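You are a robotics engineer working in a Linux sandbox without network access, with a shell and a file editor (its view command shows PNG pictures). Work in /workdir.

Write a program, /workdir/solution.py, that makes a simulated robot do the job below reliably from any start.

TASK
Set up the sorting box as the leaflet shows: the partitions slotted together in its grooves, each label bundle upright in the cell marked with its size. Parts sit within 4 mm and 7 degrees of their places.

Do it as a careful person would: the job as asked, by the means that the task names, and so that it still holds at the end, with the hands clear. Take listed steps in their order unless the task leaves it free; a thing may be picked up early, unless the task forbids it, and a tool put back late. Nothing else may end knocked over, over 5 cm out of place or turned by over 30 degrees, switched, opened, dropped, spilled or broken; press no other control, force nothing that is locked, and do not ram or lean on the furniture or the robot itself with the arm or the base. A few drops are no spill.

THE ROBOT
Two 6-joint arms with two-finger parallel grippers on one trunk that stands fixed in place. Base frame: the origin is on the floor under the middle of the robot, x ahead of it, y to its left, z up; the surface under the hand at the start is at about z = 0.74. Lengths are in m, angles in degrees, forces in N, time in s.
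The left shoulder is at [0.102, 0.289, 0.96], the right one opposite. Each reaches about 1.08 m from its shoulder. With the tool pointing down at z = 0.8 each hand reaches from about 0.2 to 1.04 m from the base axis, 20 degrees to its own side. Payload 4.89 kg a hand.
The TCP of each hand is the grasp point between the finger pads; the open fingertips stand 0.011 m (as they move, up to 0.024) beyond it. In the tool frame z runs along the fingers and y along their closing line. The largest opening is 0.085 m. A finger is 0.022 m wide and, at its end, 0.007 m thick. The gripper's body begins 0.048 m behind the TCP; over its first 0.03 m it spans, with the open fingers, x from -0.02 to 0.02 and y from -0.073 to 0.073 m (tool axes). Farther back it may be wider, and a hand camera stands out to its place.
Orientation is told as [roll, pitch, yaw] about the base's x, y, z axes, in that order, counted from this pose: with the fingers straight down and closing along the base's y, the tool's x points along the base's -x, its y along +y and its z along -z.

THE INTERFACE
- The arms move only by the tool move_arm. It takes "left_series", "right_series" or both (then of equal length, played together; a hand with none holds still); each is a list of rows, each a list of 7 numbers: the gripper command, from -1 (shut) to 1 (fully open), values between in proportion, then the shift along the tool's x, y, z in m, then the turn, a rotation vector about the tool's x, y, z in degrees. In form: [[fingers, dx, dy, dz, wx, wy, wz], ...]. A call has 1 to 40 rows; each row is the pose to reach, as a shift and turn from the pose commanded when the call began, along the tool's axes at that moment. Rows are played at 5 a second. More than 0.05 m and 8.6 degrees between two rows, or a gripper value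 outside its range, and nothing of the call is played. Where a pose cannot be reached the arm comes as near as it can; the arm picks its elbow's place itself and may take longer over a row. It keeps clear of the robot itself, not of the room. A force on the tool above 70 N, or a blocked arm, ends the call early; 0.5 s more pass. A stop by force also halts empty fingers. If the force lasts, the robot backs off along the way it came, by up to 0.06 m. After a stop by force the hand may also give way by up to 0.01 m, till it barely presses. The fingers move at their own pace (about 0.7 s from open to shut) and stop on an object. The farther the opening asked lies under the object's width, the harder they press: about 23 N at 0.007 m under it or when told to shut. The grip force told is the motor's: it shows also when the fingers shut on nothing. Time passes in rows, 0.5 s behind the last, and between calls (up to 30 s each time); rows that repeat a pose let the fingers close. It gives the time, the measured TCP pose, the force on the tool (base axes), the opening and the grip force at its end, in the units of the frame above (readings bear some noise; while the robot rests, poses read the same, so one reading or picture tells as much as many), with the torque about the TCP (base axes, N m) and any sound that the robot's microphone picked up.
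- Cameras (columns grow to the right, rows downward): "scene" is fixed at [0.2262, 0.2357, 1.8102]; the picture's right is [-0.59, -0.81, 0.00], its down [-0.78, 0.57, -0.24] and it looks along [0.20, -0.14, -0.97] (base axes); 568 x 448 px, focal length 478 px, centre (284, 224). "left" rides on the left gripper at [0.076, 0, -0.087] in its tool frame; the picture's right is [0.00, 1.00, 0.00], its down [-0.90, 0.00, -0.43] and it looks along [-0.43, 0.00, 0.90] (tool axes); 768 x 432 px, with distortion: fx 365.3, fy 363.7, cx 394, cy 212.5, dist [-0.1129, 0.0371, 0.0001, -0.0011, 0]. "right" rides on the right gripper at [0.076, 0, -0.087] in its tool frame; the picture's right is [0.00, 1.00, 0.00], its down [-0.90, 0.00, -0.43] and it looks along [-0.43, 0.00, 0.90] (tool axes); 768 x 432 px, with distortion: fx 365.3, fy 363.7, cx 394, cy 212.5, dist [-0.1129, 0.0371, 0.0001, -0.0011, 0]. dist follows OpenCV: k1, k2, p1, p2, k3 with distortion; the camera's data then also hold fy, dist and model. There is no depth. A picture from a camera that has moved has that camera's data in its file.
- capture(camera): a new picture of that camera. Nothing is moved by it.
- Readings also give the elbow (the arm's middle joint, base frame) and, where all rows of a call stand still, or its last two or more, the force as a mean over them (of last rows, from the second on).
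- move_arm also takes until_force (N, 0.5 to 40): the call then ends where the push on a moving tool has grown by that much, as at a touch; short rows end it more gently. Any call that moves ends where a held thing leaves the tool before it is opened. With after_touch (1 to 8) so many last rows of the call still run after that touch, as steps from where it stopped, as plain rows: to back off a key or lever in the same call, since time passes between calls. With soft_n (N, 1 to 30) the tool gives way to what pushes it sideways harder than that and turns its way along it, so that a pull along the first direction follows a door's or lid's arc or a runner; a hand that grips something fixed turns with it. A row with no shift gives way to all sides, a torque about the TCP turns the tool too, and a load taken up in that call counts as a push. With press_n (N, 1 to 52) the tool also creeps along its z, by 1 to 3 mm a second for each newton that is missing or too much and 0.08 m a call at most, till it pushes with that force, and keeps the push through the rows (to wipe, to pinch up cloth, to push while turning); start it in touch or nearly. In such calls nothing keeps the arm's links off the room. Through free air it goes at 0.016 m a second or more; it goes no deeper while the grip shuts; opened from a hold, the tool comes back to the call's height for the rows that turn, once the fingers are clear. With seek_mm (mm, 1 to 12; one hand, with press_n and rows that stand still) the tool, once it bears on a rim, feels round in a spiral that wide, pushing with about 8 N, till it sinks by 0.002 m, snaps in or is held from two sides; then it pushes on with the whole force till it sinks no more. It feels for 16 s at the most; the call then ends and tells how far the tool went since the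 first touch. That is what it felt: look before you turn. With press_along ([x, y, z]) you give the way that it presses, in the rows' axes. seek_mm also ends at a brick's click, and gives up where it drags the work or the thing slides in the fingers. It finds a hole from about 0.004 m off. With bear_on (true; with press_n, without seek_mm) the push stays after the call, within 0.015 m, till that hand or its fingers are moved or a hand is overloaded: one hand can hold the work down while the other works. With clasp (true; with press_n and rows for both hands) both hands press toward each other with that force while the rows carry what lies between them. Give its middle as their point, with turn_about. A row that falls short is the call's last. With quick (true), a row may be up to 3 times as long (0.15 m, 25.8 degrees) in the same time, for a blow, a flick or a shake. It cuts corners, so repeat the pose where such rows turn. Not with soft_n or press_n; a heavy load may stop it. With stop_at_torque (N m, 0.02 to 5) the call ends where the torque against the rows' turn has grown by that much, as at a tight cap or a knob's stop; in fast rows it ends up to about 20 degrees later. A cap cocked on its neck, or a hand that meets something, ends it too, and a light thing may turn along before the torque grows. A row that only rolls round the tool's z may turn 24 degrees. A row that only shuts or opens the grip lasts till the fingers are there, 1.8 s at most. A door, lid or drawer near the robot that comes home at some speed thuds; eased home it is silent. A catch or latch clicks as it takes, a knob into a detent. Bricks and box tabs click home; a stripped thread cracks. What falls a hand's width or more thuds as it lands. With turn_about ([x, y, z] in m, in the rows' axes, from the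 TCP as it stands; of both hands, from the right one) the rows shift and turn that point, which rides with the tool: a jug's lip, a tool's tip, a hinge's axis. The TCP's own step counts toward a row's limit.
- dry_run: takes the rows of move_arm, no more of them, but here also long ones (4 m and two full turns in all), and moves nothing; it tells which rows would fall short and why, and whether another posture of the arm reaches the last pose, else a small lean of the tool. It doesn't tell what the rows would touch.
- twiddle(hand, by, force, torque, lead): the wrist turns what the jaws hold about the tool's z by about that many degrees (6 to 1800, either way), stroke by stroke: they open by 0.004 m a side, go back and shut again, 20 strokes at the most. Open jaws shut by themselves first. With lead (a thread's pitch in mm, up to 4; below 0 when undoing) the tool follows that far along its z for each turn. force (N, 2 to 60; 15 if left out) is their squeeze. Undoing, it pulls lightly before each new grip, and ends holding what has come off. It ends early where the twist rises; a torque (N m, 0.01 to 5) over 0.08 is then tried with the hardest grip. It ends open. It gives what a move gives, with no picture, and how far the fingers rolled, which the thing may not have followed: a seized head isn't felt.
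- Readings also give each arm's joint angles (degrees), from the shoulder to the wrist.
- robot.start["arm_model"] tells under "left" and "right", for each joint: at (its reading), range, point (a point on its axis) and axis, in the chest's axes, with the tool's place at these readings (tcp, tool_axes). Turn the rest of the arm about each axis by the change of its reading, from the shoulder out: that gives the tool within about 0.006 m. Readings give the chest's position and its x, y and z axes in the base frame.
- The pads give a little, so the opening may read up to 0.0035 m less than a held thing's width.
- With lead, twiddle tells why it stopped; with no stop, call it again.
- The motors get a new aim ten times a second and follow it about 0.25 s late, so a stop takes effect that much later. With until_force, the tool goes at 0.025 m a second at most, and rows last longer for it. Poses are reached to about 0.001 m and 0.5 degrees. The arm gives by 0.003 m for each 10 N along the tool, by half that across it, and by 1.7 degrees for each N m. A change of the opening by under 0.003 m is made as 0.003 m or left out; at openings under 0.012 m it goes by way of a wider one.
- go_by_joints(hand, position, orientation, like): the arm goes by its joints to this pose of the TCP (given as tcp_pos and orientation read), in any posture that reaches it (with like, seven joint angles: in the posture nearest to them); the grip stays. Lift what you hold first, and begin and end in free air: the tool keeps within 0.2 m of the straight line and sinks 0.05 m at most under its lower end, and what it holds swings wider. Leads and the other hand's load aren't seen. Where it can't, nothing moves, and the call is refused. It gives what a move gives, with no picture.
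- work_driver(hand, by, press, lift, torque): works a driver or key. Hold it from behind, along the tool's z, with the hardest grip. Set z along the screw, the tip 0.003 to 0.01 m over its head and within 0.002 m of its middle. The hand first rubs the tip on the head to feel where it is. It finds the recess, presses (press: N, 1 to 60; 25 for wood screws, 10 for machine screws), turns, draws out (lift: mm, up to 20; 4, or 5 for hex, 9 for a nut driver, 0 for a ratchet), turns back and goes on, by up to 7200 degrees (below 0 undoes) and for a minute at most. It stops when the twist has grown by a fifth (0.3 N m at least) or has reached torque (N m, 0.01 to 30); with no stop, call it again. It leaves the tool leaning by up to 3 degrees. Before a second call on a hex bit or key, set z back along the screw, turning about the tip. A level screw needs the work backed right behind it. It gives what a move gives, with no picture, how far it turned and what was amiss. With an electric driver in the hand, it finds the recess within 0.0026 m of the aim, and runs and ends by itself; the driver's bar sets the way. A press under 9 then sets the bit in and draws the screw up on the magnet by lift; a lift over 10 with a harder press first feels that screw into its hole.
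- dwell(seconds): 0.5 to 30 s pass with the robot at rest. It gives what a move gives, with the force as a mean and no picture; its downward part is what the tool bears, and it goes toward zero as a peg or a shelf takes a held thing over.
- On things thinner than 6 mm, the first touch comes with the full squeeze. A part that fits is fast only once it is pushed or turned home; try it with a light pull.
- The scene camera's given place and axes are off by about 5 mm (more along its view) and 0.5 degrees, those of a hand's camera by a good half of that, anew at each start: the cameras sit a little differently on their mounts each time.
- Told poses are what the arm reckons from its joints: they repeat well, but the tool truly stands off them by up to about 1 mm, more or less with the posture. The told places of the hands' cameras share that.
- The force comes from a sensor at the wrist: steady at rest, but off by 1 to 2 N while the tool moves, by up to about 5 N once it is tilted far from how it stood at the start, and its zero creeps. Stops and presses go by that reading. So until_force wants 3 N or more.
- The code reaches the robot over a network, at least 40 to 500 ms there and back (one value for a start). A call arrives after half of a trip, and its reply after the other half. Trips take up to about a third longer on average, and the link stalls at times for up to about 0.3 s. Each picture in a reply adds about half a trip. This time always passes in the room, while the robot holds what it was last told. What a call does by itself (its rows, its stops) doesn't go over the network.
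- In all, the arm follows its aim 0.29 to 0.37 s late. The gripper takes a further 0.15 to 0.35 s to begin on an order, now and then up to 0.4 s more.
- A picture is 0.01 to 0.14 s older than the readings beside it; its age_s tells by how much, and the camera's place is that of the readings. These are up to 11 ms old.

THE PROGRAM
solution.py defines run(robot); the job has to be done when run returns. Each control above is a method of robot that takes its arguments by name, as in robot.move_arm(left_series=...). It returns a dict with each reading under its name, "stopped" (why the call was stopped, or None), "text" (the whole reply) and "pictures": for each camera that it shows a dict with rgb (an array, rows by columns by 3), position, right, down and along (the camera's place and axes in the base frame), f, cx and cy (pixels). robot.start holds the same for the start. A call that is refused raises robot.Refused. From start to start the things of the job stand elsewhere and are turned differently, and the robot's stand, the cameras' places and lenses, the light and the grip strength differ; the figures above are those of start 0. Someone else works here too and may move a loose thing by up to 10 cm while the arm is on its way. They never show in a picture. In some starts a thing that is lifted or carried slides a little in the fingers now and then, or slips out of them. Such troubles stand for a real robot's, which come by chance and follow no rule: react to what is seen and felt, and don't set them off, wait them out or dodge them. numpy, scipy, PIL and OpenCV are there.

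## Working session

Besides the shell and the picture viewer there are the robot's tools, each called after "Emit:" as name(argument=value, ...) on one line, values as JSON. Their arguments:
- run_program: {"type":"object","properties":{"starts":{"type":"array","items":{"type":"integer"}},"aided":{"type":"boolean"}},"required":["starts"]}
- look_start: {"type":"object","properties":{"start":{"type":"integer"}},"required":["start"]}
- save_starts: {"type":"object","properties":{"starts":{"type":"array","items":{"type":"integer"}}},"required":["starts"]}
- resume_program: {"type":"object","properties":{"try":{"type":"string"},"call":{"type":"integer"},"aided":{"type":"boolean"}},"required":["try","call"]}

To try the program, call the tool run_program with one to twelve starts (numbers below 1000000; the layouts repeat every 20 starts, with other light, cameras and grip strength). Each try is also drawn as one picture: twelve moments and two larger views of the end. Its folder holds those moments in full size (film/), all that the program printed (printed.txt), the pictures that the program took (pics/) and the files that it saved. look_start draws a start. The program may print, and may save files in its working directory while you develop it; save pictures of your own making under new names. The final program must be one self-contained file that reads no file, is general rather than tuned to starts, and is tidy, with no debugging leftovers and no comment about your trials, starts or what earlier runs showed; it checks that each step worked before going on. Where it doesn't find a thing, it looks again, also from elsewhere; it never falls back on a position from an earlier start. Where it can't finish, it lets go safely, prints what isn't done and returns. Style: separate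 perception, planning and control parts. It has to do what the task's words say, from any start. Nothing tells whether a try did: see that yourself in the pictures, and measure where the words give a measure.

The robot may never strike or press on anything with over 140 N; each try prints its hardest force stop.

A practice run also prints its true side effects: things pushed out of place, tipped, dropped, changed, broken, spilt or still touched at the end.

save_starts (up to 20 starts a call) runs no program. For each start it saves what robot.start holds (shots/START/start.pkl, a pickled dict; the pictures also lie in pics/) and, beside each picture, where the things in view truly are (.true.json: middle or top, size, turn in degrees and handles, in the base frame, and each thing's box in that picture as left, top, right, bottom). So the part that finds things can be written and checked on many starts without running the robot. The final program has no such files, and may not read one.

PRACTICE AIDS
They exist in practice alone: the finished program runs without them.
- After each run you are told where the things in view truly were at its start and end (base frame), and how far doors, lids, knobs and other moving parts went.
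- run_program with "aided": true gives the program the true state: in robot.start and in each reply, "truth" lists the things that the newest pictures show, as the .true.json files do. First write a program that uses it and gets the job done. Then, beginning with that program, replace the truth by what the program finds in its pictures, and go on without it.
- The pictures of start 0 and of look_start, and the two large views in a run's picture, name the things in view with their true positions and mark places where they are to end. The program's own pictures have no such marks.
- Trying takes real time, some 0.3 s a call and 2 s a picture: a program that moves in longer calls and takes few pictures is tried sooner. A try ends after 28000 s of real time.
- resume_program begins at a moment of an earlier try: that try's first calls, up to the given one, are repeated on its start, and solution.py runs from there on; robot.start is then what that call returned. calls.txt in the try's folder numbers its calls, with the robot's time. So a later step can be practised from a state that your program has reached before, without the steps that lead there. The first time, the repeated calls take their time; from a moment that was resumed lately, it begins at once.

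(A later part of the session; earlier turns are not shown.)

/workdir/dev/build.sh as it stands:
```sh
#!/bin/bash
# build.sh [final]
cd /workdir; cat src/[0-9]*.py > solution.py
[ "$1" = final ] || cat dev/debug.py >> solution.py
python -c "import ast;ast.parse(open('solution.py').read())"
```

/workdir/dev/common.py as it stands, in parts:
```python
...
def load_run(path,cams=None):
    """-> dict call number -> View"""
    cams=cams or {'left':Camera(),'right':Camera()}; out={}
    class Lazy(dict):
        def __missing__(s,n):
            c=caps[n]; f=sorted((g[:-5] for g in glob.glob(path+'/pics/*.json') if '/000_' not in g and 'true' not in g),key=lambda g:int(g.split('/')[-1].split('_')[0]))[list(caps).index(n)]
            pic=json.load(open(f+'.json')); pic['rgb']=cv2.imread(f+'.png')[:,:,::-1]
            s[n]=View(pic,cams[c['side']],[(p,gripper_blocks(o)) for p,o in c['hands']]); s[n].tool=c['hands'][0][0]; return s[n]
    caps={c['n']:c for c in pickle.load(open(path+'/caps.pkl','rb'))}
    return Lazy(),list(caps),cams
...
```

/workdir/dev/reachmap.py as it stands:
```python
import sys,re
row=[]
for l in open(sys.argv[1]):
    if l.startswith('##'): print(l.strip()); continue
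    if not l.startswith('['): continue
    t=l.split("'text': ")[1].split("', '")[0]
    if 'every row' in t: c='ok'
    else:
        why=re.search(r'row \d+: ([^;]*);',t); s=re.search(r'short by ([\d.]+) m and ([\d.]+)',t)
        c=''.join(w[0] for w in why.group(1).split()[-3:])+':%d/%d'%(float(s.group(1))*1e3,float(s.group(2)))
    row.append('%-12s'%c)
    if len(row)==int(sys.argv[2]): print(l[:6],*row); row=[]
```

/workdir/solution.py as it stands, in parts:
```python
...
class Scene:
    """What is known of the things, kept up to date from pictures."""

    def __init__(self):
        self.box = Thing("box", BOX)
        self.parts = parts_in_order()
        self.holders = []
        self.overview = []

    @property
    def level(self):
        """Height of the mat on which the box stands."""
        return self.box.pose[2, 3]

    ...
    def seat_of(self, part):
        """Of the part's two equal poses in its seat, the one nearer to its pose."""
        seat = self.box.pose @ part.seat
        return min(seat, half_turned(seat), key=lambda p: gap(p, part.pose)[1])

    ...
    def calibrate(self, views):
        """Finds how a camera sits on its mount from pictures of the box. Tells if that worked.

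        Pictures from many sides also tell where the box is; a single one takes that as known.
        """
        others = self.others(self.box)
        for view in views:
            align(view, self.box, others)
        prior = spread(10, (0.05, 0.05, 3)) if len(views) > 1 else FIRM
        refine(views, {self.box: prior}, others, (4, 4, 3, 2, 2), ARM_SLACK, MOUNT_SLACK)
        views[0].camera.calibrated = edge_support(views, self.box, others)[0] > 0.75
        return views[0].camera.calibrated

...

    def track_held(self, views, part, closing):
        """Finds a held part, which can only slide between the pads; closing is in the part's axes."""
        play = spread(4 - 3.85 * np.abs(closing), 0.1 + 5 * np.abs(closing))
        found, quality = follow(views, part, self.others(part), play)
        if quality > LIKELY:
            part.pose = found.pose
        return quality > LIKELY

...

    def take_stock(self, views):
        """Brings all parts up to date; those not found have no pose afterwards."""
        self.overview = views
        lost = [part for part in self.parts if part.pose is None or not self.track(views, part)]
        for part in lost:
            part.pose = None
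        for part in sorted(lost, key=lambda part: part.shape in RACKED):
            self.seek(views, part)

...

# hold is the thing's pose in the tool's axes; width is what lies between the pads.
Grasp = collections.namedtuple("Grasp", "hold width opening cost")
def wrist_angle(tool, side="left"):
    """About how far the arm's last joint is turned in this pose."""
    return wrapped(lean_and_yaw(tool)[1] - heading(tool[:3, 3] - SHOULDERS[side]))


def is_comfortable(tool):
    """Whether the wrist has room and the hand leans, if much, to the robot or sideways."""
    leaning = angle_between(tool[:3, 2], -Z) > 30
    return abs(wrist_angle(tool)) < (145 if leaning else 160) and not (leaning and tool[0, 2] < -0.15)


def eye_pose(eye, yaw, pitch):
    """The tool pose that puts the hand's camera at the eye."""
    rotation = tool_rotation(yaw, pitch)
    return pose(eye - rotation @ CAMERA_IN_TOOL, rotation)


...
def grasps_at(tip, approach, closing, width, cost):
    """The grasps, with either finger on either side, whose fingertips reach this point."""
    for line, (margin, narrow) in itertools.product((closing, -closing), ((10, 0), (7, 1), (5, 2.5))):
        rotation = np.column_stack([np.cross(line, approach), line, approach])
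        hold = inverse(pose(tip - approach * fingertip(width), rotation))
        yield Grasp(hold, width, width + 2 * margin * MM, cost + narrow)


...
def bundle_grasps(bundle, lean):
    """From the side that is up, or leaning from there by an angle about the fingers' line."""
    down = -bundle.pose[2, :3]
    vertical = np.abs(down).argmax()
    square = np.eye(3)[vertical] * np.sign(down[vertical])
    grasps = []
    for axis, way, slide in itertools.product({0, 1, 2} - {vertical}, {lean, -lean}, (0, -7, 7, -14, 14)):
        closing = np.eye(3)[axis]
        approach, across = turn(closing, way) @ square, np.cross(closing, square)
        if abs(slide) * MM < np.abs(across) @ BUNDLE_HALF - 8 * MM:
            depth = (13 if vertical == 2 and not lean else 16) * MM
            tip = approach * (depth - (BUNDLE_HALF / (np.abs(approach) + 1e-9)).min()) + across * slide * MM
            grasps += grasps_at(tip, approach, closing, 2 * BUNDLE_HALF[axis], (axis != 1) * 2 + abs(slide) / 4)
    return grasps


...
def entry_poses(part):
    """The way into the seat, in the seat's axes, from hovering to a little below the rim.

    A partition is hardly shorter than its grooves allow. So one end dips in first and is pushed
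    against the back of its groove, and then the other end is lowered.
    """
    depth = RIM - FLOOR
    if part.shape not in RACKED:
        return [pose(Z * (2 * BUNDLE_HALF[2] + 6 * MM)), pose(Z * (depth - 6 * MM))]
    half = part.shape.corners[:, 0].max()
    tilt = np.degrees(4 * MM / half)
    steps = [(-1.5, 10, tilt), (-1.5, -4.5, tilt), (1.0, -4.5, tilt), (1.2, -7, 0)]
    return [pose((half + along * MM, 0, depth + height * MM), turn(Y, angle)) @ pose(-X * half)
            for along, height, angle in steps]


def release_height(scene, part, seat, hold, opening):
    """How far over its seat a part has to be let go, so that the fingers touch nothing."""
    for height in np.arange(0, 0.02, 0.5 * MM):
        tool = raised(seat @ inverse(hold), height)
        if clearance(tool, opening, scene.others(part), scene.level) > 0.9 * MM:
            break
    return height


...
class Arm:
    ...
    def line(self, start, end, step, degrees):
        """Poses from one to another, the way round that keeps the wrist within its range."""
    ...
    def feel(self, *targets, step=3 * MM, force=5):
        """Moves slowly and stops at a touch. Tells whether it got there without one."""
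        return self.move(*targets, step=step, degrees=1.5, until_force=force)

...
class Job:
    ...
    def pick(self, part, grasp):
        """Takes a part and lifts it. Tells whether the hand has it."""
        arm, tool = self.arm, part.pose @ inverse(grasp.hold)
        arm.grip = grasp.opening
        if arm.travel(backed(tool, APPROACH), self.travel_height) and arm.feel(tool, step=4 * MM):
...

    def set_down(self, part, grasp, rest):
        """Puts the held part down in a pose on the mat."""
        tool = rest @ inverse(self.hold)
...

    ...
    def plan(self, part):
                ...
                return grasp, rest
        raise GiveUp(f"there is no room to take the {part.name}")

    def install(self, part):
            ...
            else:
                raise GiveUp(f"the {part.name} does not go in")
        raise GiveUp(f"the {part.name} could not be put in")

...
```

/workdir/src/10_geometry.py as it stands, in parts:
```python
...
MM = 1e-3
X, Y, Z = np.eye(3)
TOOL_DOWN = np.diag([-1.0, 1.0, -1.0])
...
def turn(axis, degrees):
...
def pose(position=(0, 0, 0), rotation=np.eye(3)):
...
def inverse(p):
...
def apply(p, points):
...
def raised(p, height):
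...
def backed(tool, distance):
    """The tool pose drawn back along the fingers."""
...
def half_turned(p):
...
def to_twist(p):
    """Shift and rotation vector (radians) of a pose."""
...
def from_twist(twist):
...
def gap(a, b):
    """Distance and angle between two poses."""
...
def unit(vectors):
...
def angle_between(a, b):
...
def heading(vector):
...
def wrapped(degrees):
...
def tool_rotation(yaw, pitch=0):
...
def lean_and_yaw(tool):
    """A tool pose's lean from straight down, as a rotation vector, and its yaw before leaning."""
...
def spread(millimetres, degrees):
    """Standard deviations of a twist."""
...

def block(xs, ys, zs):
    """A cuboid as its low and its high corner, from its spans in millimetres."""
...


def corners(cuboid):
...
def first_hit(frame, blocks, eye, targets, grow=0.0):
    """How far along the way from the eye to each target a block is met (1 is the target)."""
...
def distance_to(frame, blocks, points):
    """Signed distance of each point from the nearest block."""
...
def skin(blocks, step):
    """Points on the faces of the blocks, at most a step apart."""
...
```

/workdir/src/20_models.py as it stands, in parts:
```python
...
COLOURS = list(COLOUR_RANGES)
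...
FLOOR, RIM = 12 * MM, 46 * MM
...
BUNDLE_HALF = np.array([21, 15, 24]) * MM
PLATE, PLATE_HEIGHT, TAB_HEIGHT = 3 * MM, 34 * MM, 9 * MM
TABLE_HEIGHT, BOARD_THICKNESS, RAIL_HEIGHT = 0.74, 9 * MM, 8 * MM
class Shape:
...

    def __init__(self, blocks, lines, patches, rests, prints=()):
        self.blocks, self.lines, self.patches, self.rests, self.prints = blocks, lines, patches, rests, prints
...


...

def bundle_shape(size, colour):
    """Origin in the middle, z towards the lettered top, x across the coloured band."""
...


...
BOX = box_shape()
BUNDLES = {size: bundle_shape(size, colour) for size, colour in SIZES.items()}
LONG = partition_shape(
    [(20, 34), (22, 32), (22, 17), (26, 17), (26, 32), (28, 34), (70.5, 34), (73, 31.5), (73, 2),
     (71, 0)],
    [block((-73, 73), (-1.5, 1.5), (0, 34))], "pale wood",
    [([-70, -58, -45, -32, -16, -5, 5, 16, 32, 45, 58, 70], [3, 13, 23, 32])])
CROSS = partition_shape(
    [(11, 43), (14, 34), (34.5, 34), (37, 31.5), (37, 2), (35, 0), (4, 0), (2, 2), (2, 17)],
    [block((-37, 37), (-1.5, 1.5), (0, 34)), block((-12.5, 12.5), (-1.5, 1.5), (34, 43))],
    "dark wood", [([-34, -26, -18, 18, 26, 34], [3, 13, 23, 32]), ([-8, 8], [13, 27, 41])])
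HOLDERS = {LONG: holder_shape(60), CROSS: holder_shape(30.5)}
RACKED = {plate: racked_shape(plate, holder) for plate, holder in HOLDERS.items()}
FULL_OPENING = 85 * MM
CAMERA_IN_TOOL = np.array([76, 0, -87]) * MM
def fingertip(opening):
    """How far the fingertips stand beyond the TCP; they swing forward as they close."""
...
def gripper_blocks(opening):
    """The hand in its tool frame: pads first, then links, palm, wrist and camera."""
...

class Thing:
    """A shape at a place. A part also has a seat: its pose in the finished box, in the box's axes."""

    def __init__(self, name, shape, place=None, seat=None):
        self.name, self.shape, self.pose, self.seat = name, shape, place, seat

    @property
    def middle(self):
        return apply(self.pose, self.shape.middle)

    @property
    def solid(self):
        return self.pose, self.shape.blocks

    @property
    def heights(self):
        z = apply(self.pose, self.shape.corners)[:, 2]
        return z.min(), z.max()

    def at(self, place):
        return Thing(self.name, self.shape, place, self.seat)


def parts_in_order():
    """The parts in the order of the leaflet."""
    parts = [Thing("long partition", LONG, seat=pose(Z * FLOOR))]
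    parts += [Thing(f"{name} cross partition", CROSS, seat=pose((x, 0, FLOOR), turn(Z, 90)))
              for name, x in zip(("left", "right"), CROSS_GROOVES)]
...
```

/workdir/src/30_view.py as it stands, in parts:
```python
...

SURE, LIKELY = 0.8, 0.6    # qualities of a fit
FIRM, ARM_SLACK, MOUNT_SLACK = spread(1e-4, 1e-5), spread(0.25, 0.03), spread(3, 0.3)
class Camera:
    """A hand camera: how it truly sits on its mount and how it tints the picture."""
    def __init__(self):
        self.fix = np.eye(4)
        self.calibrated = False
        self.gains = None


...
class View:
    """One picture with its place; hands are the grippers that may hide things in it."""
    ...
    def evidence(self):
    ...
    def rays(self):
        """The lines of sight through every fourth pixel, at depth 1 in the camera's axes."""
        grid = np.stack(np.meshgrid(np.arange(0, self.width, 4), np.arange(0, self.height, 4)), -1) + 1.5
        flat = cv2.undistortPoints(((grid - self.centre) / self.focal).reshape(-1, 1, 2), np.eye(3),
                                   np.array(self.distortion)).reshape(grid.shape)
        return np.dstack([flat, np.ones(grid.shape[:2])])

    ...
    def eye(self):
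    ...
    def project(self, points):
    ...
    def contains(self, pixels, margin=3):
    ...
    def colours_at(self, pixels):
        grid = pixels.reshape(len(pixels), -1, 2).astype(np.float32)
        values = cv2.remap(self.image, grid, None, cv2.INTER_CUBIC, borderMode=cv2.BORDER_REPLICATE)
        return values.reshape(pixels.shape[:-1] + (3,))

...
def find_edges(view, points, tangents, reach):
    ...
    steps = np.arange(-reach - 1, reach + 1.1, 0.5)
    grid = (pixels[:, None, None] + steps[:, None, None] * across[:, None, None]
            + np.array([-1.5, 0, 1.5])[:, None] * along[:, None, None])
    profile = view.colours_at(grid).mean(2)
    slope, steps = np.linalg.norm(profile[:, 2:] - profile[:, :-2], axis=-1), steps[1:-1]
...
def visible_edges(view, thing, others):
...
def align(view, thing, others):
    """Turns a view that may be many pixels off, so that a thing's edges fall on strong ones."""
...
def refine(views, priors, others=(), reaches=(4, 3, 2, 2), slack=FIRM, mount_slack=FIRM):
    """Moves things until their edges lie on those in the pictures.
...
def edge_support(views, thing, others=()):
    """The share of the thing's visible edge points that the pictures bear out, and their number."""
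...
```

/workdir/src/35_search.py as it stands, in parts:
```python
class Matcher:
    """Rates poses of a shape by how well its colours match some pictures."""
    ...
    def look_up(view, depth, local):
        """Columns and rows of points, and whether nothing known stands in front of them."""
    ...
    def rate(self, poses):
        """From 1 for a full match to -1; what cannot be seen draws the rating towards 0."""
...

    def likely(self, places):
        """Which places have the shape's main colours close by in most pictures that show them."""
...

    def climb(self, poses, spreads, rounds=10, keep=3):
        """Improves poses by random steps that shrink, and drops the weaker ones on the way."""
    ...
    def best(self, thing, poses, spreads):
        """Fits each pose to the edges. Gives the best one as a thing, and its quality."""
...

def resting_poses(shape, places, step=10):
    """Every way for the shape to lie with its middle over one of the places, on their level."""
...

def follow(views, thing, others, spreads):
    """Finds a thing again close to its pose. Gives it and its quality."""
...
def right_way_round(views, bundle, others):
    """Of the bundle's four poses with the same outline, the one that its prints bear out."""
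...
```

Emit:
run_program(starts=[43])

```text
start 43: the program ran to its end; ended at 170 s after 267 calls; force stops 0; side effects: none; picture: runs/013_start43/film.png
truly, at the start (base frame, m): long partition middle [0.505, 0.068, 0.766], turned -90.0 degrees; cross partition middle [0.43, 0.068, 0.77], turned -90.0 degrees; cross partition middle [0.355, 0.068, 0.77], turned -90.0 degrees; label bundle middle [0.515, -0.047, 0.773], turned 48.0 degrees; label bundle middle [0.247, -0.139, 0.755], turned -126.0 degrees; label bundle middle [0.435, -0.225, 0.773], turned -92.0 degrees; label bundle middle [0.539, -0.179, 0.773], turned 115.0 degrees; label bundle middle [0.458, -0.329, 0.773], turned -176.0 degrees; label bundle middle [0.286, -0.031, 0.773], turned 97.0 degrees; folded teal t-shirt middle [0.435, 0.286, 0.77], turned -89.0 degrees; folded teal t-shirt middle [0.441, 0.291, 0.75], turned -91.0 degrees; sorting box middle [0.43, -0.095, 0.772], turned -90.0 degrees; sorting box leaflet middle [0.742, -0.111, 0.873], turned -96.0 degrees; sorting board middle [0.425, -0.09, 0.749], turned -90.0 degrees; red t-shirt middle [0.585, -0.478, 0.767], its own corners (two of the hem, then the upper outer ends) [[0.674, -0.458, 0.746], [0.604, -0.399, 0.759], [0.53, -0.39, 0.755], [0.62, -0.579, 0.745]], the middle of its top edge [0.478, -0.445, 0.758], 24% lying open; shirt tray middle [0.47, -0.485, 0.76], turned -90.0 degrees
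truly, at the end (base frame, m): long partition middle [0.505, 0.068, 0.766], turned -90.0 degrees; cross partition middle [0.43, 0.068, 0.77], turned -90.0 degrees; cross partition middle [0.355, 0.068, 0.77], turned -90.0 degrees; label bundle middle [0.515, -0.047, 0.773], turned 48.0 degrees; label bundle middle [0.247, -0.139, 0.755], turned -126.0 degrees; label bundle middle [0.435, -0.225, 0.773], turned -92.0 degrees; label bundle middle [0.539, -0.179, 0.773], turned 115.0 degrees; label bundle middle [0.458, -0.329, 0.773], turned -176.0 degrees; label bundle middle [0.286, -0.031, 0.773], turned 97.0 degrees; sorting box middle [0.43, -0.095, 0.772], turned -90.0 degrees; sorting board middle [0.425, -0.09, 0.749], turned -90.0 degrees; folded teal t-shirt middle [0.435, 0.286, 0.77], turned -89.0 degrees; sorting box leaflet middle [0.742, -0.111, 0.873], turned -96.0 degrees; folded teal t-shirt middle [0.441, 0.291, 0.75], turned -91.0 degrees
```

```bash
cd /workdir && awk '/## long/{exit} {print}' runs/013_start43/reach.txt > tmp/l.txt; python dev/reachmap.py tmp/l.txt 6; awk '/## long/{p=1} p{print}' runs/013_start43/reach.txt | cut -c1-260
```

```text
## park True
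## y0
[0.22  toa:55/0     toa:63/0     toa:5/0      ok           ok           ok          
[0.28  toa:31/0     toa:42/0     ok           ok           ok           ok          
[0.34  toa:45/0     ok           ok           ok           ok           ok          
[0.4   ok           ok           ok           ok           ok           ok          
## y-90
[0.22  toa:54/11    toa:70/17    ok           ok           ok           ok          
[0.28  toa:8/2      toa:30/8     ok           ok           ok           ok          
[0.34  ok           ok           ok           ok           ok           ok          
[0.4   ok           ok           ok           ok           ok           ok          
## lean+y
[0.22  toa:52/12    ok           ok           ok           ok           trb:26/8    
[0.28  ok           ok           ok           ok           ok           trb:53/18   
[0.34  ok           ok           ok           ok           ok           ok          
[0.4 0 ok           ok           ok           ok           ok           ok          
## lean-x
[0.22  toa:82/8     toa:92/11    trb:4/1      trb:5/1      trb:4/1      trb:76/10   
[0.28  toa:65/6     toa:84/11    trb:4/1      ok           ok           trb:48/8    
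[0.34  toa:44/4     toa:71/10    ok           ok           ok           trb:13/2    
[0.4 0 toa:100/12   toa:50/7     ok           ok           ok           ok          
## park True
## y0
[0.22  toa:22/0     toa:44/0     ok           ok           ok           ok          
[0.28  toa:75/0     ok           ok           ok           ok           ok          
[0.34  toa:48/0     ok           ok           ok           ok           ok          
[0.4   ok           ok           ok           ok           ok           ok          
## y-90
[0.22  toa:23/5     toa:33/8     ok           ok           ok           ok          
[0.28  toa:76/17    ok           ok           ok           ok           ok          
[0.34  toa:11/3     ok           ok           ok           ok           ok          
[0.4   ok           ok           ok           ok           ok           ok          
## lean+y
[0.22  ok           ok           ok           ok           ok           trb:26/8    
[0.28  ok           ok           ok           ok           ok           trb:53/18   
[0.34  ok           ok           ok           ok           ok           ok          
[0.4 0 ok           ok           ok           ok           ok           ok          
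## lean-x
[0.22  toa:24/2     trb:5/1      trb:4/1      trb:5/1      trb:4/1      trb:76/10   
[0.28  toa:27/3     trb:4/1      trb:4/1      ok           ok           trb:48/8    
[0.34  toa:18/2     toa:12/2     ok           ok           ok           trb:13/2    
[0.4 0 toa:81/10    toa:14/2     ok           ok           ok           ok          
## long 0 0 right True -33.96561085812516 34.995389721174746 clear 0.016266262655088865
[0.47       0.03136775 1.00136775] {'stopped': None, 'text': 'every row is in reach', 'every row is in reach': ''}
## moved True (np.float64(0.0005449157237778383), np.float64(0.244877664495273))
## long 0 3 right True -33.96561085812516 -145.00461027882523 clear 0.016266262655088865
[0.47       0.03136775 1.00136775] {'stopped': None, 'text': 'every row is in reach', 'every row is in reach': ''}
## moved True (np.float64(0.0006147177538462119), np.float64(0.1731546681208576))
## long 1 0 right True 146.02909135475727 34.995389721174746 clear 0.016880414835703256
[0.47       0.03136775 1.00136775] {'stopped': None, 'text': 'every row is in reach', 'every row is in reach': ''}
## moved True (np.float64(0.00099490310848356), np.float64(0.14142134726242586))
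## long 1 3 right True 146.02909135475727 -145.00461027882523 clear 0.016880414835703256
[0.47       0.03136775 1.00136775] {'stopped': None, 'text': 'every row is in reach', 'every row is in reach': ''}
## moved True (np.float64(0.0007069881153670387), np.float64(0.2998835205649906))
## cross 0 0 right True -128.3731827544591 33.87209305095968 clear 0.026783976167779545
[0.47       0.04197435 1.01197435] {'stopped': None, 'text': 'every row is in reach', 'every row is in reach': ''}
## moved True (np.float64(0.0003344131414595146), np.float64(0.17315466812085714))
## cross 0 3 right True -128.3731827544591 -146.12790694904032 clear 0.026783976167779545
[0.47       0.04197435 1.01197435] {'stopped': None, 'text': 'every row is in reach', 'every row is in reach': ''}
## moved True (np.float64(0.000657335919687305), np.float64(0.14142134726243208))
## cross 1 0 right True 51.82677854181469 33.87209305095968 clear 0.02669598783426354
[0.47       0.04197435 1.01197435] {'stopped': None, 'text': 'every row is in reach', 'every row is in reach': ''}
## moved True (np.float64(0.0006051332447112167), np.float64(0.17315466812085714))
## cross 1 3 right True 51.82677854181469 -146.12790694904032 clear 0.02669598783426354
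[0.47       0.04197435 1.01197435] {'stopped': None, 'text': 'every row is in reach', 'every row is in reach': ''}
## moved True (np.float64(0.0015887477291287027), np.float64(0.5825553576893931))
```

View /workdir/runs/013_start43/film.png

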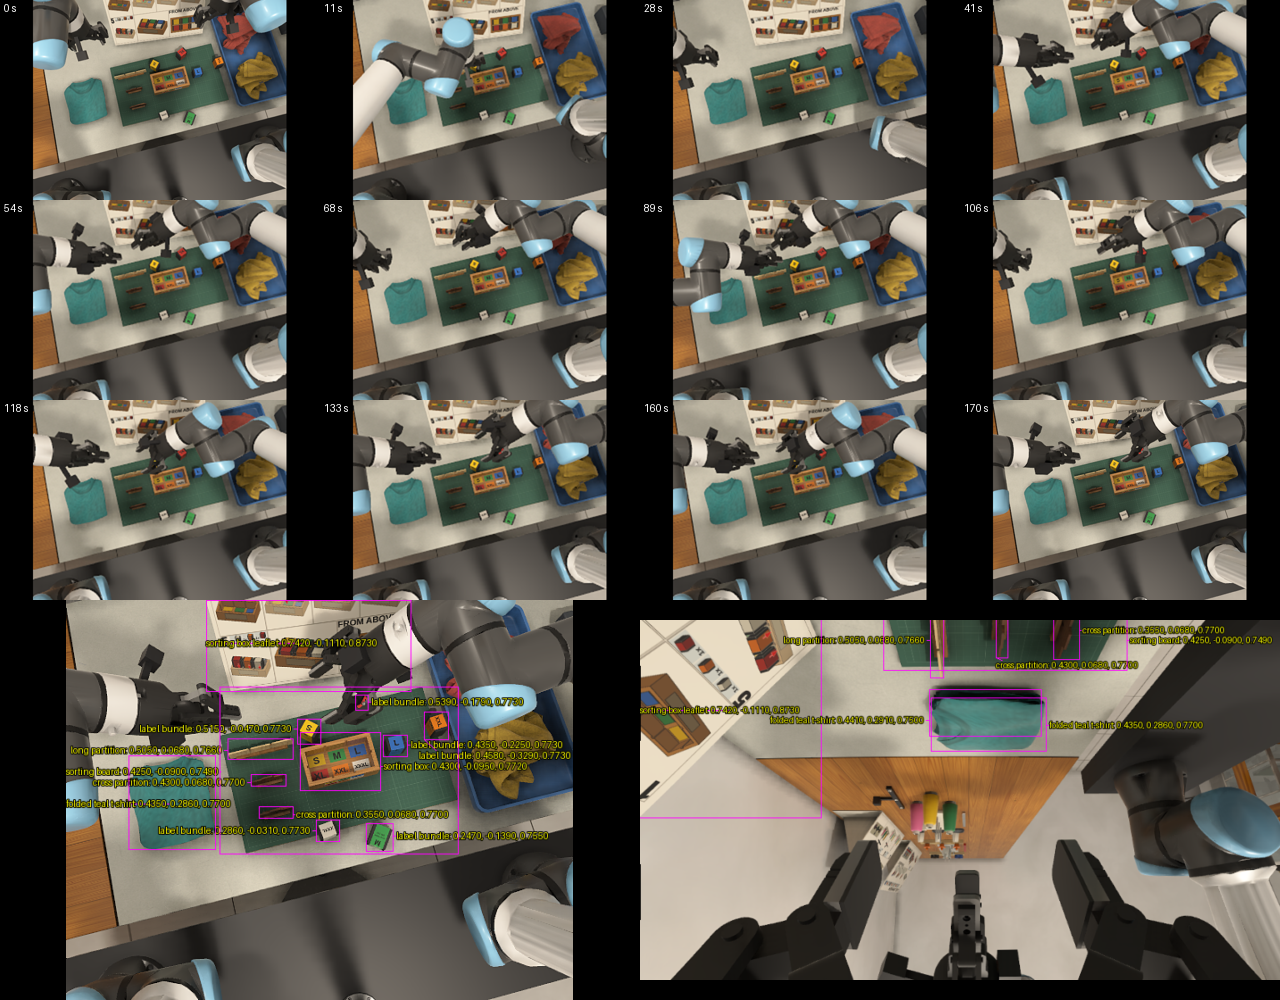

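```bash
cd /workdir && grep -v "^\[" runs/012_start43/reach.txt | grep -v "^##" | cut -c1-400 | tail -16 | head -9;  grep -n -B2 "^time" runs/012_start43/reach.txt | cut -c1-300; tail -3 runs/012_start43/calls.txt | cut -c1-400; awk '$1>225' runs/011_start43/log.txt | grep -E "rows|pick|grasp|rest" | sed -n '14,34p' | sed -E 's/ +/ /g; s/\[ /[/g; s/ \]/]/g' | cut -c1-150
```

```text
left_opening: 0.0853
left_grasp_force: 0.1
left_joint angles: [63.9, 20.7, 0.0, 94.3, 114.9, 90.1, 63.9]
left_elbow: [0.1202, 0.282, 1.357]
left hand out of reach, approached as far as the arm can: row 7 (row 7: the arm would meet the other arm; short by 0.046 m and 0.0 degrees)
right_tcp_pos: [0.4997, -0.4999, 1.1502]
right_orientation: [-0.3, -0.1, 19.8]
right_contact_force: [0.2, 0.2, 0.5]
right_ft_torque: [-0.04, 0.02, 0.0]
154-[0.46 0.   0.8 ] {'stopped': None, 'text': 'every row is in reach', 'every row is in reach': '', 'truth': [{'name': 'long partition', 'centre': [0.505, 0.068, 0.766], 'size': [0.146, 0.003, 0.034], 'yaw': -90.0, 'tilt': 0, 'foot_top_z': [0.749, 0.783]}, {'name': 'cross partition', 'centre': [0.4
155-[0.46 0.12 0.8 ] {'stopped': None, 'text': 'every row is in reach', 'every row is in reach': '', 'truth': [{'name': 'long partition', 'centre': [0.505, 0.068, 0.766], 'size': [0.146, 0.003, 0.034], 'yaw': -90.0, 'tilt': 0, 'foot_top_z': [0.749, 0.783]}, {'name': 'cross partition', 'centre': [0.4
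156:time: 17.0
151 14.8 s dry_run
152 14.8 s dry_run
153 17.0 s move_arm
 249.2 #122 l rows 11 feel at [248. -139. 774.8] off [-0.4 -0.3 0.4] [-0. -0. -0.] op 62.3 F [0.1 0.3 -0.5] j7 22 
 251.5 #123 l rows 5 at [247.9 -139. 774.8] off [-0.2 -0.3 0.3] [-0. -0. -0.] op 41.8 F [0.1 0.3 -0.3] j7 22 
 253.7 #124 l rows 7 at [247.7 -138.9 795.2] off [0. -0.3 -0.1] [-0. -0. -0.] op 41.8 F [-1. -0.2 -1.8] j7 22 
 255.8 #125 l rows 7 at [247.7 -138.8 889.] off [0.1 -0.2 -0.5] [-0. -0. -0.] op 41.8 F [-0.1 0.2 -1.6] j7 22 
 255.8 < pick True
 258.4 #126 l rows 9 at [328.9 -293.6 809.6] off [-0.3 -0.3 0.3] [0. 0.3 -0.] op 41.8 F [-0.5 0.9 0.2] j7 59 
 262.3 #127 l rows 16 feel at [328.8 -293.4 783.9] off [-0.2 -0.1 -1.] [-0.1 0.2 0.] op 41.8 F [-0.5 0.4 2.3] j7 59 
 264.4 #128 l rows 5 at [328.8 -293.7 782.7] off [-0.2 -0.4 0.3] [-0.1 0.2 0.] op 61.7 F [-0.5 -0.1 -0.5] j7 59 
 266.4 #129 l rows 6 at [328.7 -293.4 817.7] off [-0. 0. 0.3] [-0.1 0.1 0.] op 61.7 F [-0.8 0.3 -1.5] j7 59 
 267.9 #130 l rows 4 at [328.7 -293.5 888.] off [-0. -0.1 0.5] [-0.1 0.1 0.] op 61.7 F [-0.2 0.8 -0.7] j7 59 
 269.2 #131 r rows 3 at [500.2 -500.2 1150.] off [-0.1 -0.3 0.] [-0.1 0.1 -0.2] op 85.0 F [0.4 0.9 0.7] j7 -48 
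 269.2 grasp bundle M ('[-0. 0. 27.6] [100.8 100.8 41.8]', np.float64(0.042), np.float64(0.062), 2.0)
 269.2 rest [328.6 -293.3 772.5] [0. 0. 0.]
 273.5 #132 l rows 14 at [328.7 -293.5 888.1] off [-0.2 0.1 0.4] [-0. 0.1 0.2] op 85.0 F [0.5 0.3 -0.6] j7 -21 
 277.1 #134 l rows 14 at [328.8 -293.6 888.3] off [-0.2 -0.3 0.2] [-0.1 0.1 -0.1] op 85.0 F [-0.9 1. -0.9] j7 59 
 277.1 grasp bundle M ('[-0. 0. 27.6] [100.8 100.8 41.8]', np.float64(0.042), np.float64(0.062), 2.0)
 277.1 rest [328.6 -293.3 772.5] [0. 0. 0.]
 277.1 > pick bundle M
 279.3 #136 l rows 12 at [319.4 -293.2 888.4] off [-82.5 0.2 -31.8] [-0.1 35.8 -0.1] op 62.3 F [-0.8 0.4 0.3] j7 62 
 281.1 #137 l rows 5 at [319.3 -293.3 888.4] off [0.1 -0.1 -0.] [0. 0. 0.] op 62.3 F [-0.7 0.4 0.4] j7 62 
 283.0 #138 l rows 6 at [313.5 -293.1 923.] off [0.1 0.1 -0.1] [0. 0. 0.] op 62.3 F [-0.8 0.4 -0.4] j7 63 
```

```bash
cd /workdir && cp -r src tmp/src_v1 && python - <<'EOF'
s=open('src/20_models.py').read()
old=s[s.index('class Thing:'):s.index('def parts_in_order')]
new='''class Thing:
    """A shape at a place. A part also has a seat: its pose in the finished box, in the box's axes.

    The pose is None while it is not known. While a hand holds the part, it is where it was taken.
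    """

    def __init__(self, name, shape, place=None, seat=None):
        self.name, self.shape, self.pose, self.seat = name, shape, place, seat
        self.held = False

    @property
    def is_bundle(self):
        return self.shape in BUNDLES.values()

    @property
    def middle(self):
        return apply(self.pose, self.shape.middle)

    @property
    def solid(self):
        return self.pose, self.shape.blocks

    def at(self, place):
        return Thing(self.name, self.shape, place, self.seat)


'''
s=s.replace(old,new)
s=s.replace('''def bundle_shape(size, colour):''','''def bundle_shape(size, colour):''')
open('src/20_models.py','w').write(s)

s=open('src/35_search.py').read()
old=s[s.index('    def likely(self, places):'):s.index('    def climb(')]
new='''    def likely(self, places, radius, anywhere):
        """Which places have the shape's main colours close by in most pictures that show them.

        Unless anywhere is set, colours do not count where a known thing lies in the picture.
        """
        votes, counts = np.zeros(len(places)), np.zeros(len(places))
        for view, depth in zip(self.views, self.depths):
            local = apply(inverse(view.pose), places)
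            columns, rows, seen = self.look_up(view, depth, local)
            free = (np.isinf(depth) | anywhere).repeat(4, 0).repeat(4, 1)[:view.height, :view.width]
            close = seen.copy()
            for colour in self.shape.main_colours:
                mask = cv2.medianBlur(((view.evidence[..., colour] > 30) & free).astype(np.uint8), 3)
                distance = cv2.distanceTransform(1 - mask, cv2.DIST_L2, 3)
                close &= distance[rows, columns] * local[:, 2] / view.focal[0] < radius
            votes += close
            counts += seen
        return (votes >= 0.6 * counts) & (votes >= min(2, len(self.views)))

'''
s=s.replace(old,new)
old=s[s.index('def resting_poses'):s.index('def follow(')]
new='''    def best_of_many(self, thing, poses, starts, keep):
        """Like best, for rough guesses by the thousand: only the good and distinct ones go on."""
        if not len(poses):
            return None, 0.0
        ranked, chosen = poses[np.argsort(-self.rate(poses))[:60 * starts]], []
        while len(ranked) and len(chosen) < starts:
            chosen.append(ranked[0])
            near = np.linalg.norm(ranked[:, :3, 3] - ranked[0, :3, 3], axis=1) < 0.015
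            alike = np.abs(np.einsum("kij,ij->kj", ranked[:, :3, :3], ranked[0, :3, :3])).min(1) > 0.94
            ranked = ranked[~(near & alike)]
        poses = self.climb(np.array(chosen), self.shape.play, keep=keep)
        if self.shape in RACKED:
            middle = pose(Z * PLATE_HEIGHT / 2)
            poses = [*poses, *(poses @ middle @ pose(rotation=turn(X, 180)) @ inverse(middle))]
        return self.best(thing, poses, self.shape.play)


def settled_poses(shape, rotations, places, ground):
    """The shape in each rotation, lowered over each place (x, y) until it meets the ground."""
    outline = np.vstack([shape.corners, shape.skin[::len(shape.skin) // 40]]) - shape.middle
    poses = np.tile(np.eye(4), (len(rotations), len(places), 1, 1))
    for batch, rotation in zip(poses, rotations):
        points = outline @ rotation.T
        heights = (ground(places[:, None] + points[:, :2]) - points[:, 2]).max(-1)
        batch[:, :3, :3] = rotation
        batch[:, :3, 3] = np.c_[places, np.broadcast_to(heights, len(places))] - rotation @ shape.middle
    return poses.reshape(-1, 4, 4)


def search(views, thing, others, area, level):
    """Looks all over an area for a thing that rests on a level. Gives it and its quality."""
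    matcher, shape = Matcher(views, thing.shape, others), thing.shape
    places = grid(area, 10 * MM if shape is BOX else 7 * MM).reshape(-1, 2)
    radius = max(0.025, np.ptp(shape.corners[:, 1]) * 0.6)
    places = places[matcher.likely(np.c_[places, np.full(len(places), level + 0.02)], radius, False)]
    places = places[matcher.random.permutation(len(places))[:900]]
    yaws = range(0, 360 if shape is BOX else 180, 15 if thing.is_bundle else 10)
    rotations = [turn(Z, yaw) @ rest for rest in shape.rests for yaw in yaws]
    return matcher.best_of_many(thing, settled_poses(shape, rotations, places, lambda _: level), 24, 5)


def search_fallen(views, thing, others, area, level):
    """Looks for a thing that may lie in any way on or among the others. Gives it and its quality."""
    matcher, shape = Matcher(views, thing.shape, others), thing.shape
    cells = grid(np.add(area, [[-0.08], [0.08]]), 2 * MM)
    floor, sky = np.dstack([cells, np.full(cells.shape[:2], level)]), np.r_[np.mean(area, 0), level + 10]
    hits = np.min([np.minimum(first_hit(*other.solid, sky, floor), 1) for other in others], axis=0)
    relief = cv2.erode(level + 10 * (1 - hits), np.ones((3, 3)))

    def ground(points):
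        return relief[tuple(np.moveaxis((points - cells[0, 0]) / (2 * MM) + 0.5, -1, 0).astype(int))]

    rotations = [*Rotation.random(500, random_state=0).as_matrix(),
                 *(turn(Z, yaw) @ rest for rest in shape.rests for yaw in range(0, 180, 10))]
    poses = settled_poses(shape, rotations, grid(area, 7 * MM).reshape(-1, 2), ground)
    likely = matcher.likely(poses[:, :3, :3] @ shape.middle + poses[:, :3, 3], 0.012, True)
    return matcher.best_of_many(thing, poses[likely], 60, 12)


'''
s=s.replace('\n\n'+old,'\n'+new)
open('src/35_search.py','w').write(s)
s=open('src/10_geometry.py').read()
s=s.replace('''def block(xs, ys, zs):''','''def square(centre, half):
    """An area as its low and its high x and y."""
    return np.array([np.subtract(centre[:2], half), np.add(centre[:2], half)])


def grid(area, step):
    """Places (x, y) all over an area, in rows and columns."""
    return np.stack(np.meshgrid(*(np.arange(low, high, step) for low, high in zip(*area)), indexing="ij"), -1)


def block(xs, ys, zs):''')
open('src/10_geometry.py','w').write(s)
s=open('src/30_view.py').read()
s=s.replace('''        grid = np.stack(np.meshgrid(np.arange(0, self.width, 4), np.arange(0, self.height, 4)), -1) + 1.5
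        flat = cv2.undistortPoints(((grid - self.centre) / self.focal).reshape(-1, 1, 2), np.eye(3),
                                   np.array(self.distortion)).reshape(grid.shape)
        return np.dstack([flat, np.ones(grid.shape[:2])])''','''        pixels = grid([(1.5, 1.5), (self.width, self.height)], 4).transpose(1, 0, 2)
        flat = cv2.undistortPoints(((pixels - self.centre) / self.focal).reshape(-1, 1, 2), np.eye(3),
                                   np.array(self.distortion)).reshape(pixels.shape)
        return np.dstack([flat, np.ones(pixels.shape[:2])])''')
s=s.replace('''        grid = pixels.reshape(len(pixels), -1, 2).astype(np.float32)
        values = cv2.remap(self.image, grid, None''','''        table = pixels.reshape(len(pixels), -1, 2).astype(np.float32)
        values = cv2.remap(self.image, table, None''')
s=s.replace('''    grid = (pixels[:, None, None] + steps[:, None, None] * across[:, None, None]
            + np.array([-1.5, 0, 1.5])[:, None] * along[:, None, None])
    profile = view.colours_at(grid).mean(2)''','''    probes = (pixels[:, None, None] + steps[:, None, None] * across[:, None, None]
              + np.array([-1.5, 0, 1.5])[:, None] * along[:, None, None])
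    profile = view.colours_at(probes).mean(2)''')
s=s.replace('''        self.calibrated = False
''','')
open('src/30_view.py','w').write(s)
EOF
cat > src/38_scene.py <<'EOF'
class Scene:
    """What is known of the things, kept up to date from pictures."""

    def __init__(self):
        self.box = Thing("box", BOX)
        self.parts = parts_in_order()
        self.holders = []
        self.overview = []    # the pictures of the last survey

    @property
    def level(self):
        """Height of the mat on which the box stands."""
        return TABLE_HEIGHT + BOARD_THICKNESS if self.box.pose is None else self.box.pose[2, 3]

    @property
    def work_area(self):
        return square(self.box.middle, (0.28, 0.35))

    def others(self, thing):
        """All things at known places but this one."""
        return [other for other in [self.box, *self.holders, *self.parts]
                if other.pose is not None and not other.held and other.name != thing.name]

    def seat_of(self, part):
        """Of the part's two equal poses in its seat, the one nearer to its pose."""
        seat = self.box.pose @ part.seat
        return min(seat, half_turned(seat), key=lambda p: gap(p, part.pose)[1])

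    def is_seated(self, part):
        if part.pose is None or part.seat is None or part.held:
            return False
        distance, angle = gap(self.seat_of(part), part.pose)
        return distance < 3.2 * MM and angle < 6

    # ---- the box

    def move_box(self, place):
        for part in filter(self.is_seated, self.parts):
            part.pose = place @ inverse(self.box.pose) @ part.pose
        self.box.pose = place

    def track_box(self, views, loads=()):
        """Finds the box again close to where it was. Tells if it is there."""
        play, others = spread((3, 3, 0.05), (0.02, 0.02, 2)), [*self.others(self.box), *loads]
        found, quality = follow(views, self.box, others, play)
        if quality > LIKELY:
            refine(views, {found: play}, others, (2, 2), ARM_SLACK)
            self.move_box(found.pose)
        return quality > LIKELY

    def seek_box(self, views, area):
        found, quality = search(views, self.box, [], area, self.level)
        if quality > LIKELY:
            self.move_box(found.pose)
        return quality > LIKELY

    def calibrate(self, views):
        """Finds how a camera sits on its mount from pictures of the box. Tells if that worked.

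        Pictures from many sides also tell where the box is; a single one takes that as known.
        """
        others = self.others(self.box)
        for view in views:
            align(view, self.box, others)
        prior = spread(10, (0.05, 0.05, 3)) if len(views) > 1 else FIRM
        refine(views, {self.box: prior}, others, (4, 4, 3, 2, 2), ARM_SLACK, MOUNT_SLACK)
        worked = edge_support(views, self.box, others)[0] > 0.75
        if not worked:
            views[0].camera.fix = np.eye(4)
        return worked

    # ---- the parts

    def accept(self, views, part, found, quality, least):
        """Takes a fit as the part's pose if it is good enough, and tells so."""
        if quality > least:
            part.pose = right_way_round(views, found, self.others(part)) if part.is_bundle else found.pose
        return quality > least

    def track(self, views, part, least=LIKELY):
        """Finds a part again close to where it was. Tells if it is there."""
        others = self.others(part)
        if self.is_seated(part) and not part.is_bundle and edge_support(views, part, others)[1] < 40:
            return True
        racked = any(gap(holder.pose, part.pose)[0] < 5 * MM for holder in self.holders)
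        play = spread((3, 1, 0.3), (2, 0.1, 1)) if racked else spread(3, 4)
        return self.accept(views, part, *follow(views, part, others, play), least)

    def track_held(self, views, load, closing):
        """Finds a held part, which can only slide between the pads; closing is in the part's axes."""
        play = spread(4 - 3.85 * np.abs(closing), 0.1 + 5 * np.abs(closing))
        found, quality = follow(views, load, self.others(load), play)
        load.pose = found.pose
        return quality > LIKELY

    def seek(self, views, part):
        """Looks for a part that rests somewhere round the box."""
        others = self.others(part)
        if part.shape in RACKED:
            racked = Thing(part.name, RACKED[part.shape])
            if self.accept(views, part, *search(views, racked, others, self.work_area, self.level), FAIR):
                self.holders = [holder for holder in self.holders if gap(holder.pose, part.pose)[0] > 0.03]
                self.holders.append(Thing("holder", HOLDERS[part.shape], part.pose))
                return
        found = search(views, part, others, self.work_area, self.level - BOARD_THICKNESS / 3)
        self.accept(views, part, *found, FAIR)

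    def seek_fallen(self, views, part, area):
        """Looks for a part that may lie askew. Tells if it was found."""
        return self.accept(views, part, *search_fallen(views, part, self.others(part), area, self.level), FAIR)

    def take_stock(self, views):
        """Brings all parts up to date; those not found have no pose afterwards."""
        self.overview = views
        lost = [part for part in self.parts if not part.held and (part.pose is None or not self.track(views, part))]
        for part in lost:
            part.pose = None
        for part in sorted(lost, key=lambda part: not part.is_bundle):
            self.seek(views, part)

    def note_fall(self, part, place):
        """Guesses where a part has landed that fell from this pose: back, in its seat or on the mat."""
        below = raised(place, self.level - apply(place, part.shape.corners)[:, 2].min())
        near = [guess for guess in (part.pose, self.seat_of(part.at(place)))
                if np.linalg.norm(guess[:2, 3] - place[:2, 3]) < 8 * MM and gap(guess, place)[1] < 15]
        part.pose = near[0] if near else below

    # ---- free space

    def seen_against(self, points, colours):
        """Through which points some picture of the survey shows a surface of one of these colours."""
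        seen = np.zeros(len(points), bool)
        for view in self.overview:
            pixels = view.project(points)
            free = view.contains(pixels)
            for hand in view.hands:
                free &= np.isinf(first_hit(*hand, view.eye, points, 2 * MM))
            for step in ((-2, -2), (-2, 2), (2, -2), (2, 2)):
                columns, rows = (pixels[free] + step + 0.5).astype(int).T
                free[free] = view.evidence[rows, columns][:, [*map(COLOURS.index, colours)]].max(1) > 0
            seen |= free
        return seen

    def bare_mat(self):
        """A function that tells how far round a place (x, y) the survey showed nothing but mat."""
        step = 5 * MM
        cells = grid(self.work_area, step)
        points = np.dstack([cells, np.full(cells.shape[:2], self.level)]).reshape(-1, 3)
        bare = self.seen_against(points, ["mat"]).reshape(cells.shape[:2]).astype(np.uint8)
        room = cv2.distanceTransform(cv2.medianBlur(bare, 3), cv2.DIST_L2, 3) * step

        def room_at(places):
            index = np.clip((places[..., :2] - cells[0, 0]) / step + 0.5, 0, np.subtract(room.shape, 1))
            return room[tuple(np.moveaxis(index, -1, 0).astype(int))]

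        return room_at


EOF
sed -i 's/^SURE, LIKELY = 0.8, 0.6 /SURE, FAIR, LIKELY = 0.8, 0.7, 0.6 /' src/30_view.py
cat > src/40_plan.py <<'EOF'
# ======================================================================================
# Planning
# ======================================================================================

SHOULDERS = {"left": np.array([0.102, 0.289, 0.96]), "right": np.array([0.102, -0.289, 0.96])}
PARKING = {"left": pose((0.3, 0.75, 1.2), tool_rotation(60)), "right": pose((0.3, -0.75, 1.2), tool_rotation(-60))}
TRAVEL_HEIGHT = 0.14    # of the TCP over the mat: what it holds then clears the filled box
TALLEST = 0.06    # of the things on the mat
APPROACH = 35 * MM
# The 24 ways to stand squarely: upright ones first, then those with the top to the left or the robot.
ATTITUDES = sorted(Rotation.create_group("O").as_matrix().round(), key=lambda r: -r[:, 2] @ (-1, 2, 9))

# hold is the part's pose in the tool's axes, and width what lies between the pads. The fingers come
# with this opening, and feel by sink beyond their place for what the part lies on.
Grasp = collections.namedtuple("Grasp", "hold width cost sink opening")
# A part is put down in the pose rest; without one it is taken for the box.
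Move = collections.namedtuple("Move", "grasp rest")


def wrist_angle(tool, side="left"):
    """About how far the arm's last joint is turned in this pose."""
    return wrapped(lean_and_yaw(tool)[1] - heading(tool[:3, 3] - SHOULDERS[side]))


def is_comfortable(tool, side="left"):
    """Whether the wrist has room and the hand leans, if much, to the robot or sideways."""
    lean, wrist = angle_between(tool[:3, 2], -Z), abs(wrist_angle(tool, side))
    return wrist < 160 if lean < 30 else wrist < 145 and lean < 55 and tool[0, 2] > -0.3


def eye_pose(eye, yaw, pitch):
    """The tool pose that puts the hand's camera at the eye."""
    rotation = tool_rotation(yaw, pitch)
    return pose(eye - rotation @ CAMERA_IN_TOOL, rotation)


def survey_poses(centre):
    """Tool poses that show the box and all round it: wide views, then close ones, then a wide one."""
    views = [((0, -0.13, 0.38), 0, 25), ((-0.15, -0.05, 0.33), 0, 0), ((0, 0.13, 0.38), 0, 25),
             ((0, 0.2, 0.33), -90, 0), ((0, 0.076, 0.23), -90, 0), ((-0.076, 0, 0.23), 0, 0),
             ((0, -0.076, 0.23), 90, 0), ((0, -0.2, 0.33), 90, 0)]
    return [eye_pose(centre + offset, yaw, pitch) for offset, yaw, pitch in views]


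def clearance(tool, opening, solids):
    """The least distance of the hand from some solids, as far as it is small."""
    blocks = gripper_blocks(opening)
    tips, room = apply(tool, np.vstack([corners(b) for b in blocks])), 0.03
    for frame, theirs in solids:
        nearest = distance_to(frame, theirs, tips).min()
        if nearest < 0.04:
            room = min(room, nearest, distance_to(tool, blocks, apply(frame, skin(theirs, 5 * MM))).min())
    return room


def lowest_point(tool, opening):
    return min(apply(tool, corners(b))[:, 2].min() for b in gripper_blocks(opening))


def grasps_at(tip, approach, closing, width, cost=0, sink=0):
    """The grasps, with either finger on either side, whose fingertips reach this point."""
    rotations = [np.column_stack([np.cross(line, approach), line, approach]) for line in (closing, -closing)]
    return [Grasp(inverse(pose(tip - approach * fingertip(width), rotation)), width, cost, sink, None)
            for rotation in rotations]


def partition_grasps(part):
    """From the top by the faces, as for the box: a cross partition by its tab."""
    if part.shape is CROSS:
        return grasps_at(Z * (PLATE_HEIGHT + 1 * MM), -Z, Y, PLATE)
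    return [grasp for x in (0, -12, 12, -36, 36, -48, 48)
            for grasp in grasps_at(X * x * MM + Z * (PLATE_HEIGHT - 14 * MM), -Z, Y, PLATE, abs(x) / 10)]


def fallen_partition_grasps(part):
    """Grasps that leave the top free for the other hand: by the edges, or by the faces elsewhere."""
    half, middle, grasps = part.shape.corners[:, 0].max(), Z * PLATE_HEIGHT / 2, []
    for s in (-1, 1):
        tip = middle + s * Y * 0.3 * MM
        if part.shape is CROSS:
            grasps += grasps_at(tip, s * Y, X, 2 * half, 0, 4 * MM)
        for x in (55, -55, 41, -41, 0) if part.shape is LONG else (27, -27):
            grasps += grasps_at(tip + X * x * MM, s * Y, Z, PLATE_HEIGHT, 2, 4 * MM)
        for lean in (0, 35):
            grasps += grasps_at(Z * 12 * MM - s * X * (half - 12 * MM), turn(Y, -s * lean) @ X * s, Y, PLATE, 1)
        grasps += grasps_at(Z * 12 * MM + s * X * 18 * MM, Z, Y, PLATE, 1)
    return grasps


def bundle_grasps(bundle, lean):
    """From the side that is up, or leaning from there by an angle about the fingers' line."""
    down = -bundle.pose[2, :3]
    vertical = np.abs(down).argmax()
    straight = np.eye(3)[vertical] * np.sign(down[vertical])
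    depths = ((13 if vertical == 2 and not lean else 16, 0), (8, 6))
    grasps = []
    for axis, way, slide, (depth, cost) in itertools.product(
            {0, 1, 2} - {vertical}, {lean, -lean}, (0, -7, 7, -14, 14), depths):
        closing = np.eye(3)[axis]
        approach, across = turn(closing, way) @ straight, np.cross(closing, straight)
        if abs(slide) * MM < np.abs(across) @ BUNDLE_HALF - 6 * MM:
            tip = approach * (depth * MM - (BUNDLE_HALF / (np.abs(approach) + 1e-9)).min()) + across * slide * MM
            grasps += grasps_at(tip, approach, closing, 2 * BUNDLE_HALF[axis], cost + (axis != 1) * 2 + abs(slide) / 4)
    return grasps


class Planner:
    """Chooses how one hand moves parts. reaches tells whether its arm can take a tool pose."""

    def __init__(self, scene, side, reaches, failed):
        self.scene, self.side, self.reaches, self.failed = scene, side, reaches, failed

    @functools.cached_property
    def room_at(self):
        return self.scene.bare_mat()

    def fit(self, part, grasp):
        """The grasp with the opening that suits the room round the part and its full cost, if any."""
        scene, tool = self.scene, part.pose @ inverse(grasp.hold)
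        floor = min(scene.level, apply(part.pose, part.shape.corners)[:, 2].min())
        if not is_comfortable(tool, self.side) or lowest_point(tool, grasp.width) < floor - grasp.sink:
            return None
        outward = -tool[:2, 0] @ unit(scene.box.middle[:2] - X[:2] * 0.3 - part.middle[:2])
        cost = grasp.cost + 0.3 * (1 + outward) + abs(wrist_angle(tool, self.side)) / 150
        cost += 8 * sum(np.allclose(grasp.hold, hold) for hold in self.failed[part.name])
        solids, fits = [other.solid for other in scene.others(part)], []
        for margin, narrow in ((10, 0), (7, 1), (5, 2.5), (3, 5)):
            opening = min(grasp.width + 2 * margin * MM, FULL_OPENING)
            room = min(clearance(backed(tool, back), opening, solids) for back in (0, APPROACH / 2, APPROACH))
            fingers = apply(tool, skin(gripper_blocks(opening + 4 * MM)[:2], 12 * MM))
            risk = max(0, 5 - room / MM) + 0.3 * (~scene.seen_against(fingers, ["mat", "table"])).sum()
            if room > 0.8 * MM:
                fits.append(grasp._replace(opening=opening, cost=cost + narrow + risk))
            if risk < 1:
                break
        return min(fits, key=lambda fit: fit.cost, default=None)

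    def grasps(self, part, candidates):
        """Those of the grasps that the hand has room for and can reach, the best first."""
        fits = sorted(filter(None, (self.fit(part, grasp) for grasp in candidates)), key=lambda fit: fit.cost)
        return (grasp for grasp in fits[:16] if self.reaches(part.pose @ inverse(grasp.hold)))

    def rests(self, part, grasp, attitudes):
        """Poses on the bare mat in which the hand can let go of the part, the roomiest first."""
        scene, solids = self.scene, [other.solid for other in self.scene.others(part)]
        places = grid(scene.work_area, 0.02).reshape(-1, 2)
        places = places[self.room_at(places) > 0.025]
        attitudes = [r for r in attitudes if angle_between(r @ grasp.hold[2, :3], -Z) < 55]
        poses = settled_poses(part.shape, attitudes, places, lambda _: scene.level)
        outlines = part.shape.skin[::7] @ poses[:, :3, :3].transpose(0, 2, 1) + poses[:, None, :3, 3]
        room = np.min([self.room_at(outlines) + 0.01, *(distance_to(*s, outlines) for s in solids)], axis=(0, 2))
        merit = np.minimum(room, 0.05) - np.repeat(np.arange(len(attitudes)), len(places)) * 2 * MM
        for k in np.argsort(-merit)[:120]:
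            tool = poses[k] @ inverse(grasp.hold)
            if (room[k] > 0.015 and is_comfortable(tool, self.side)
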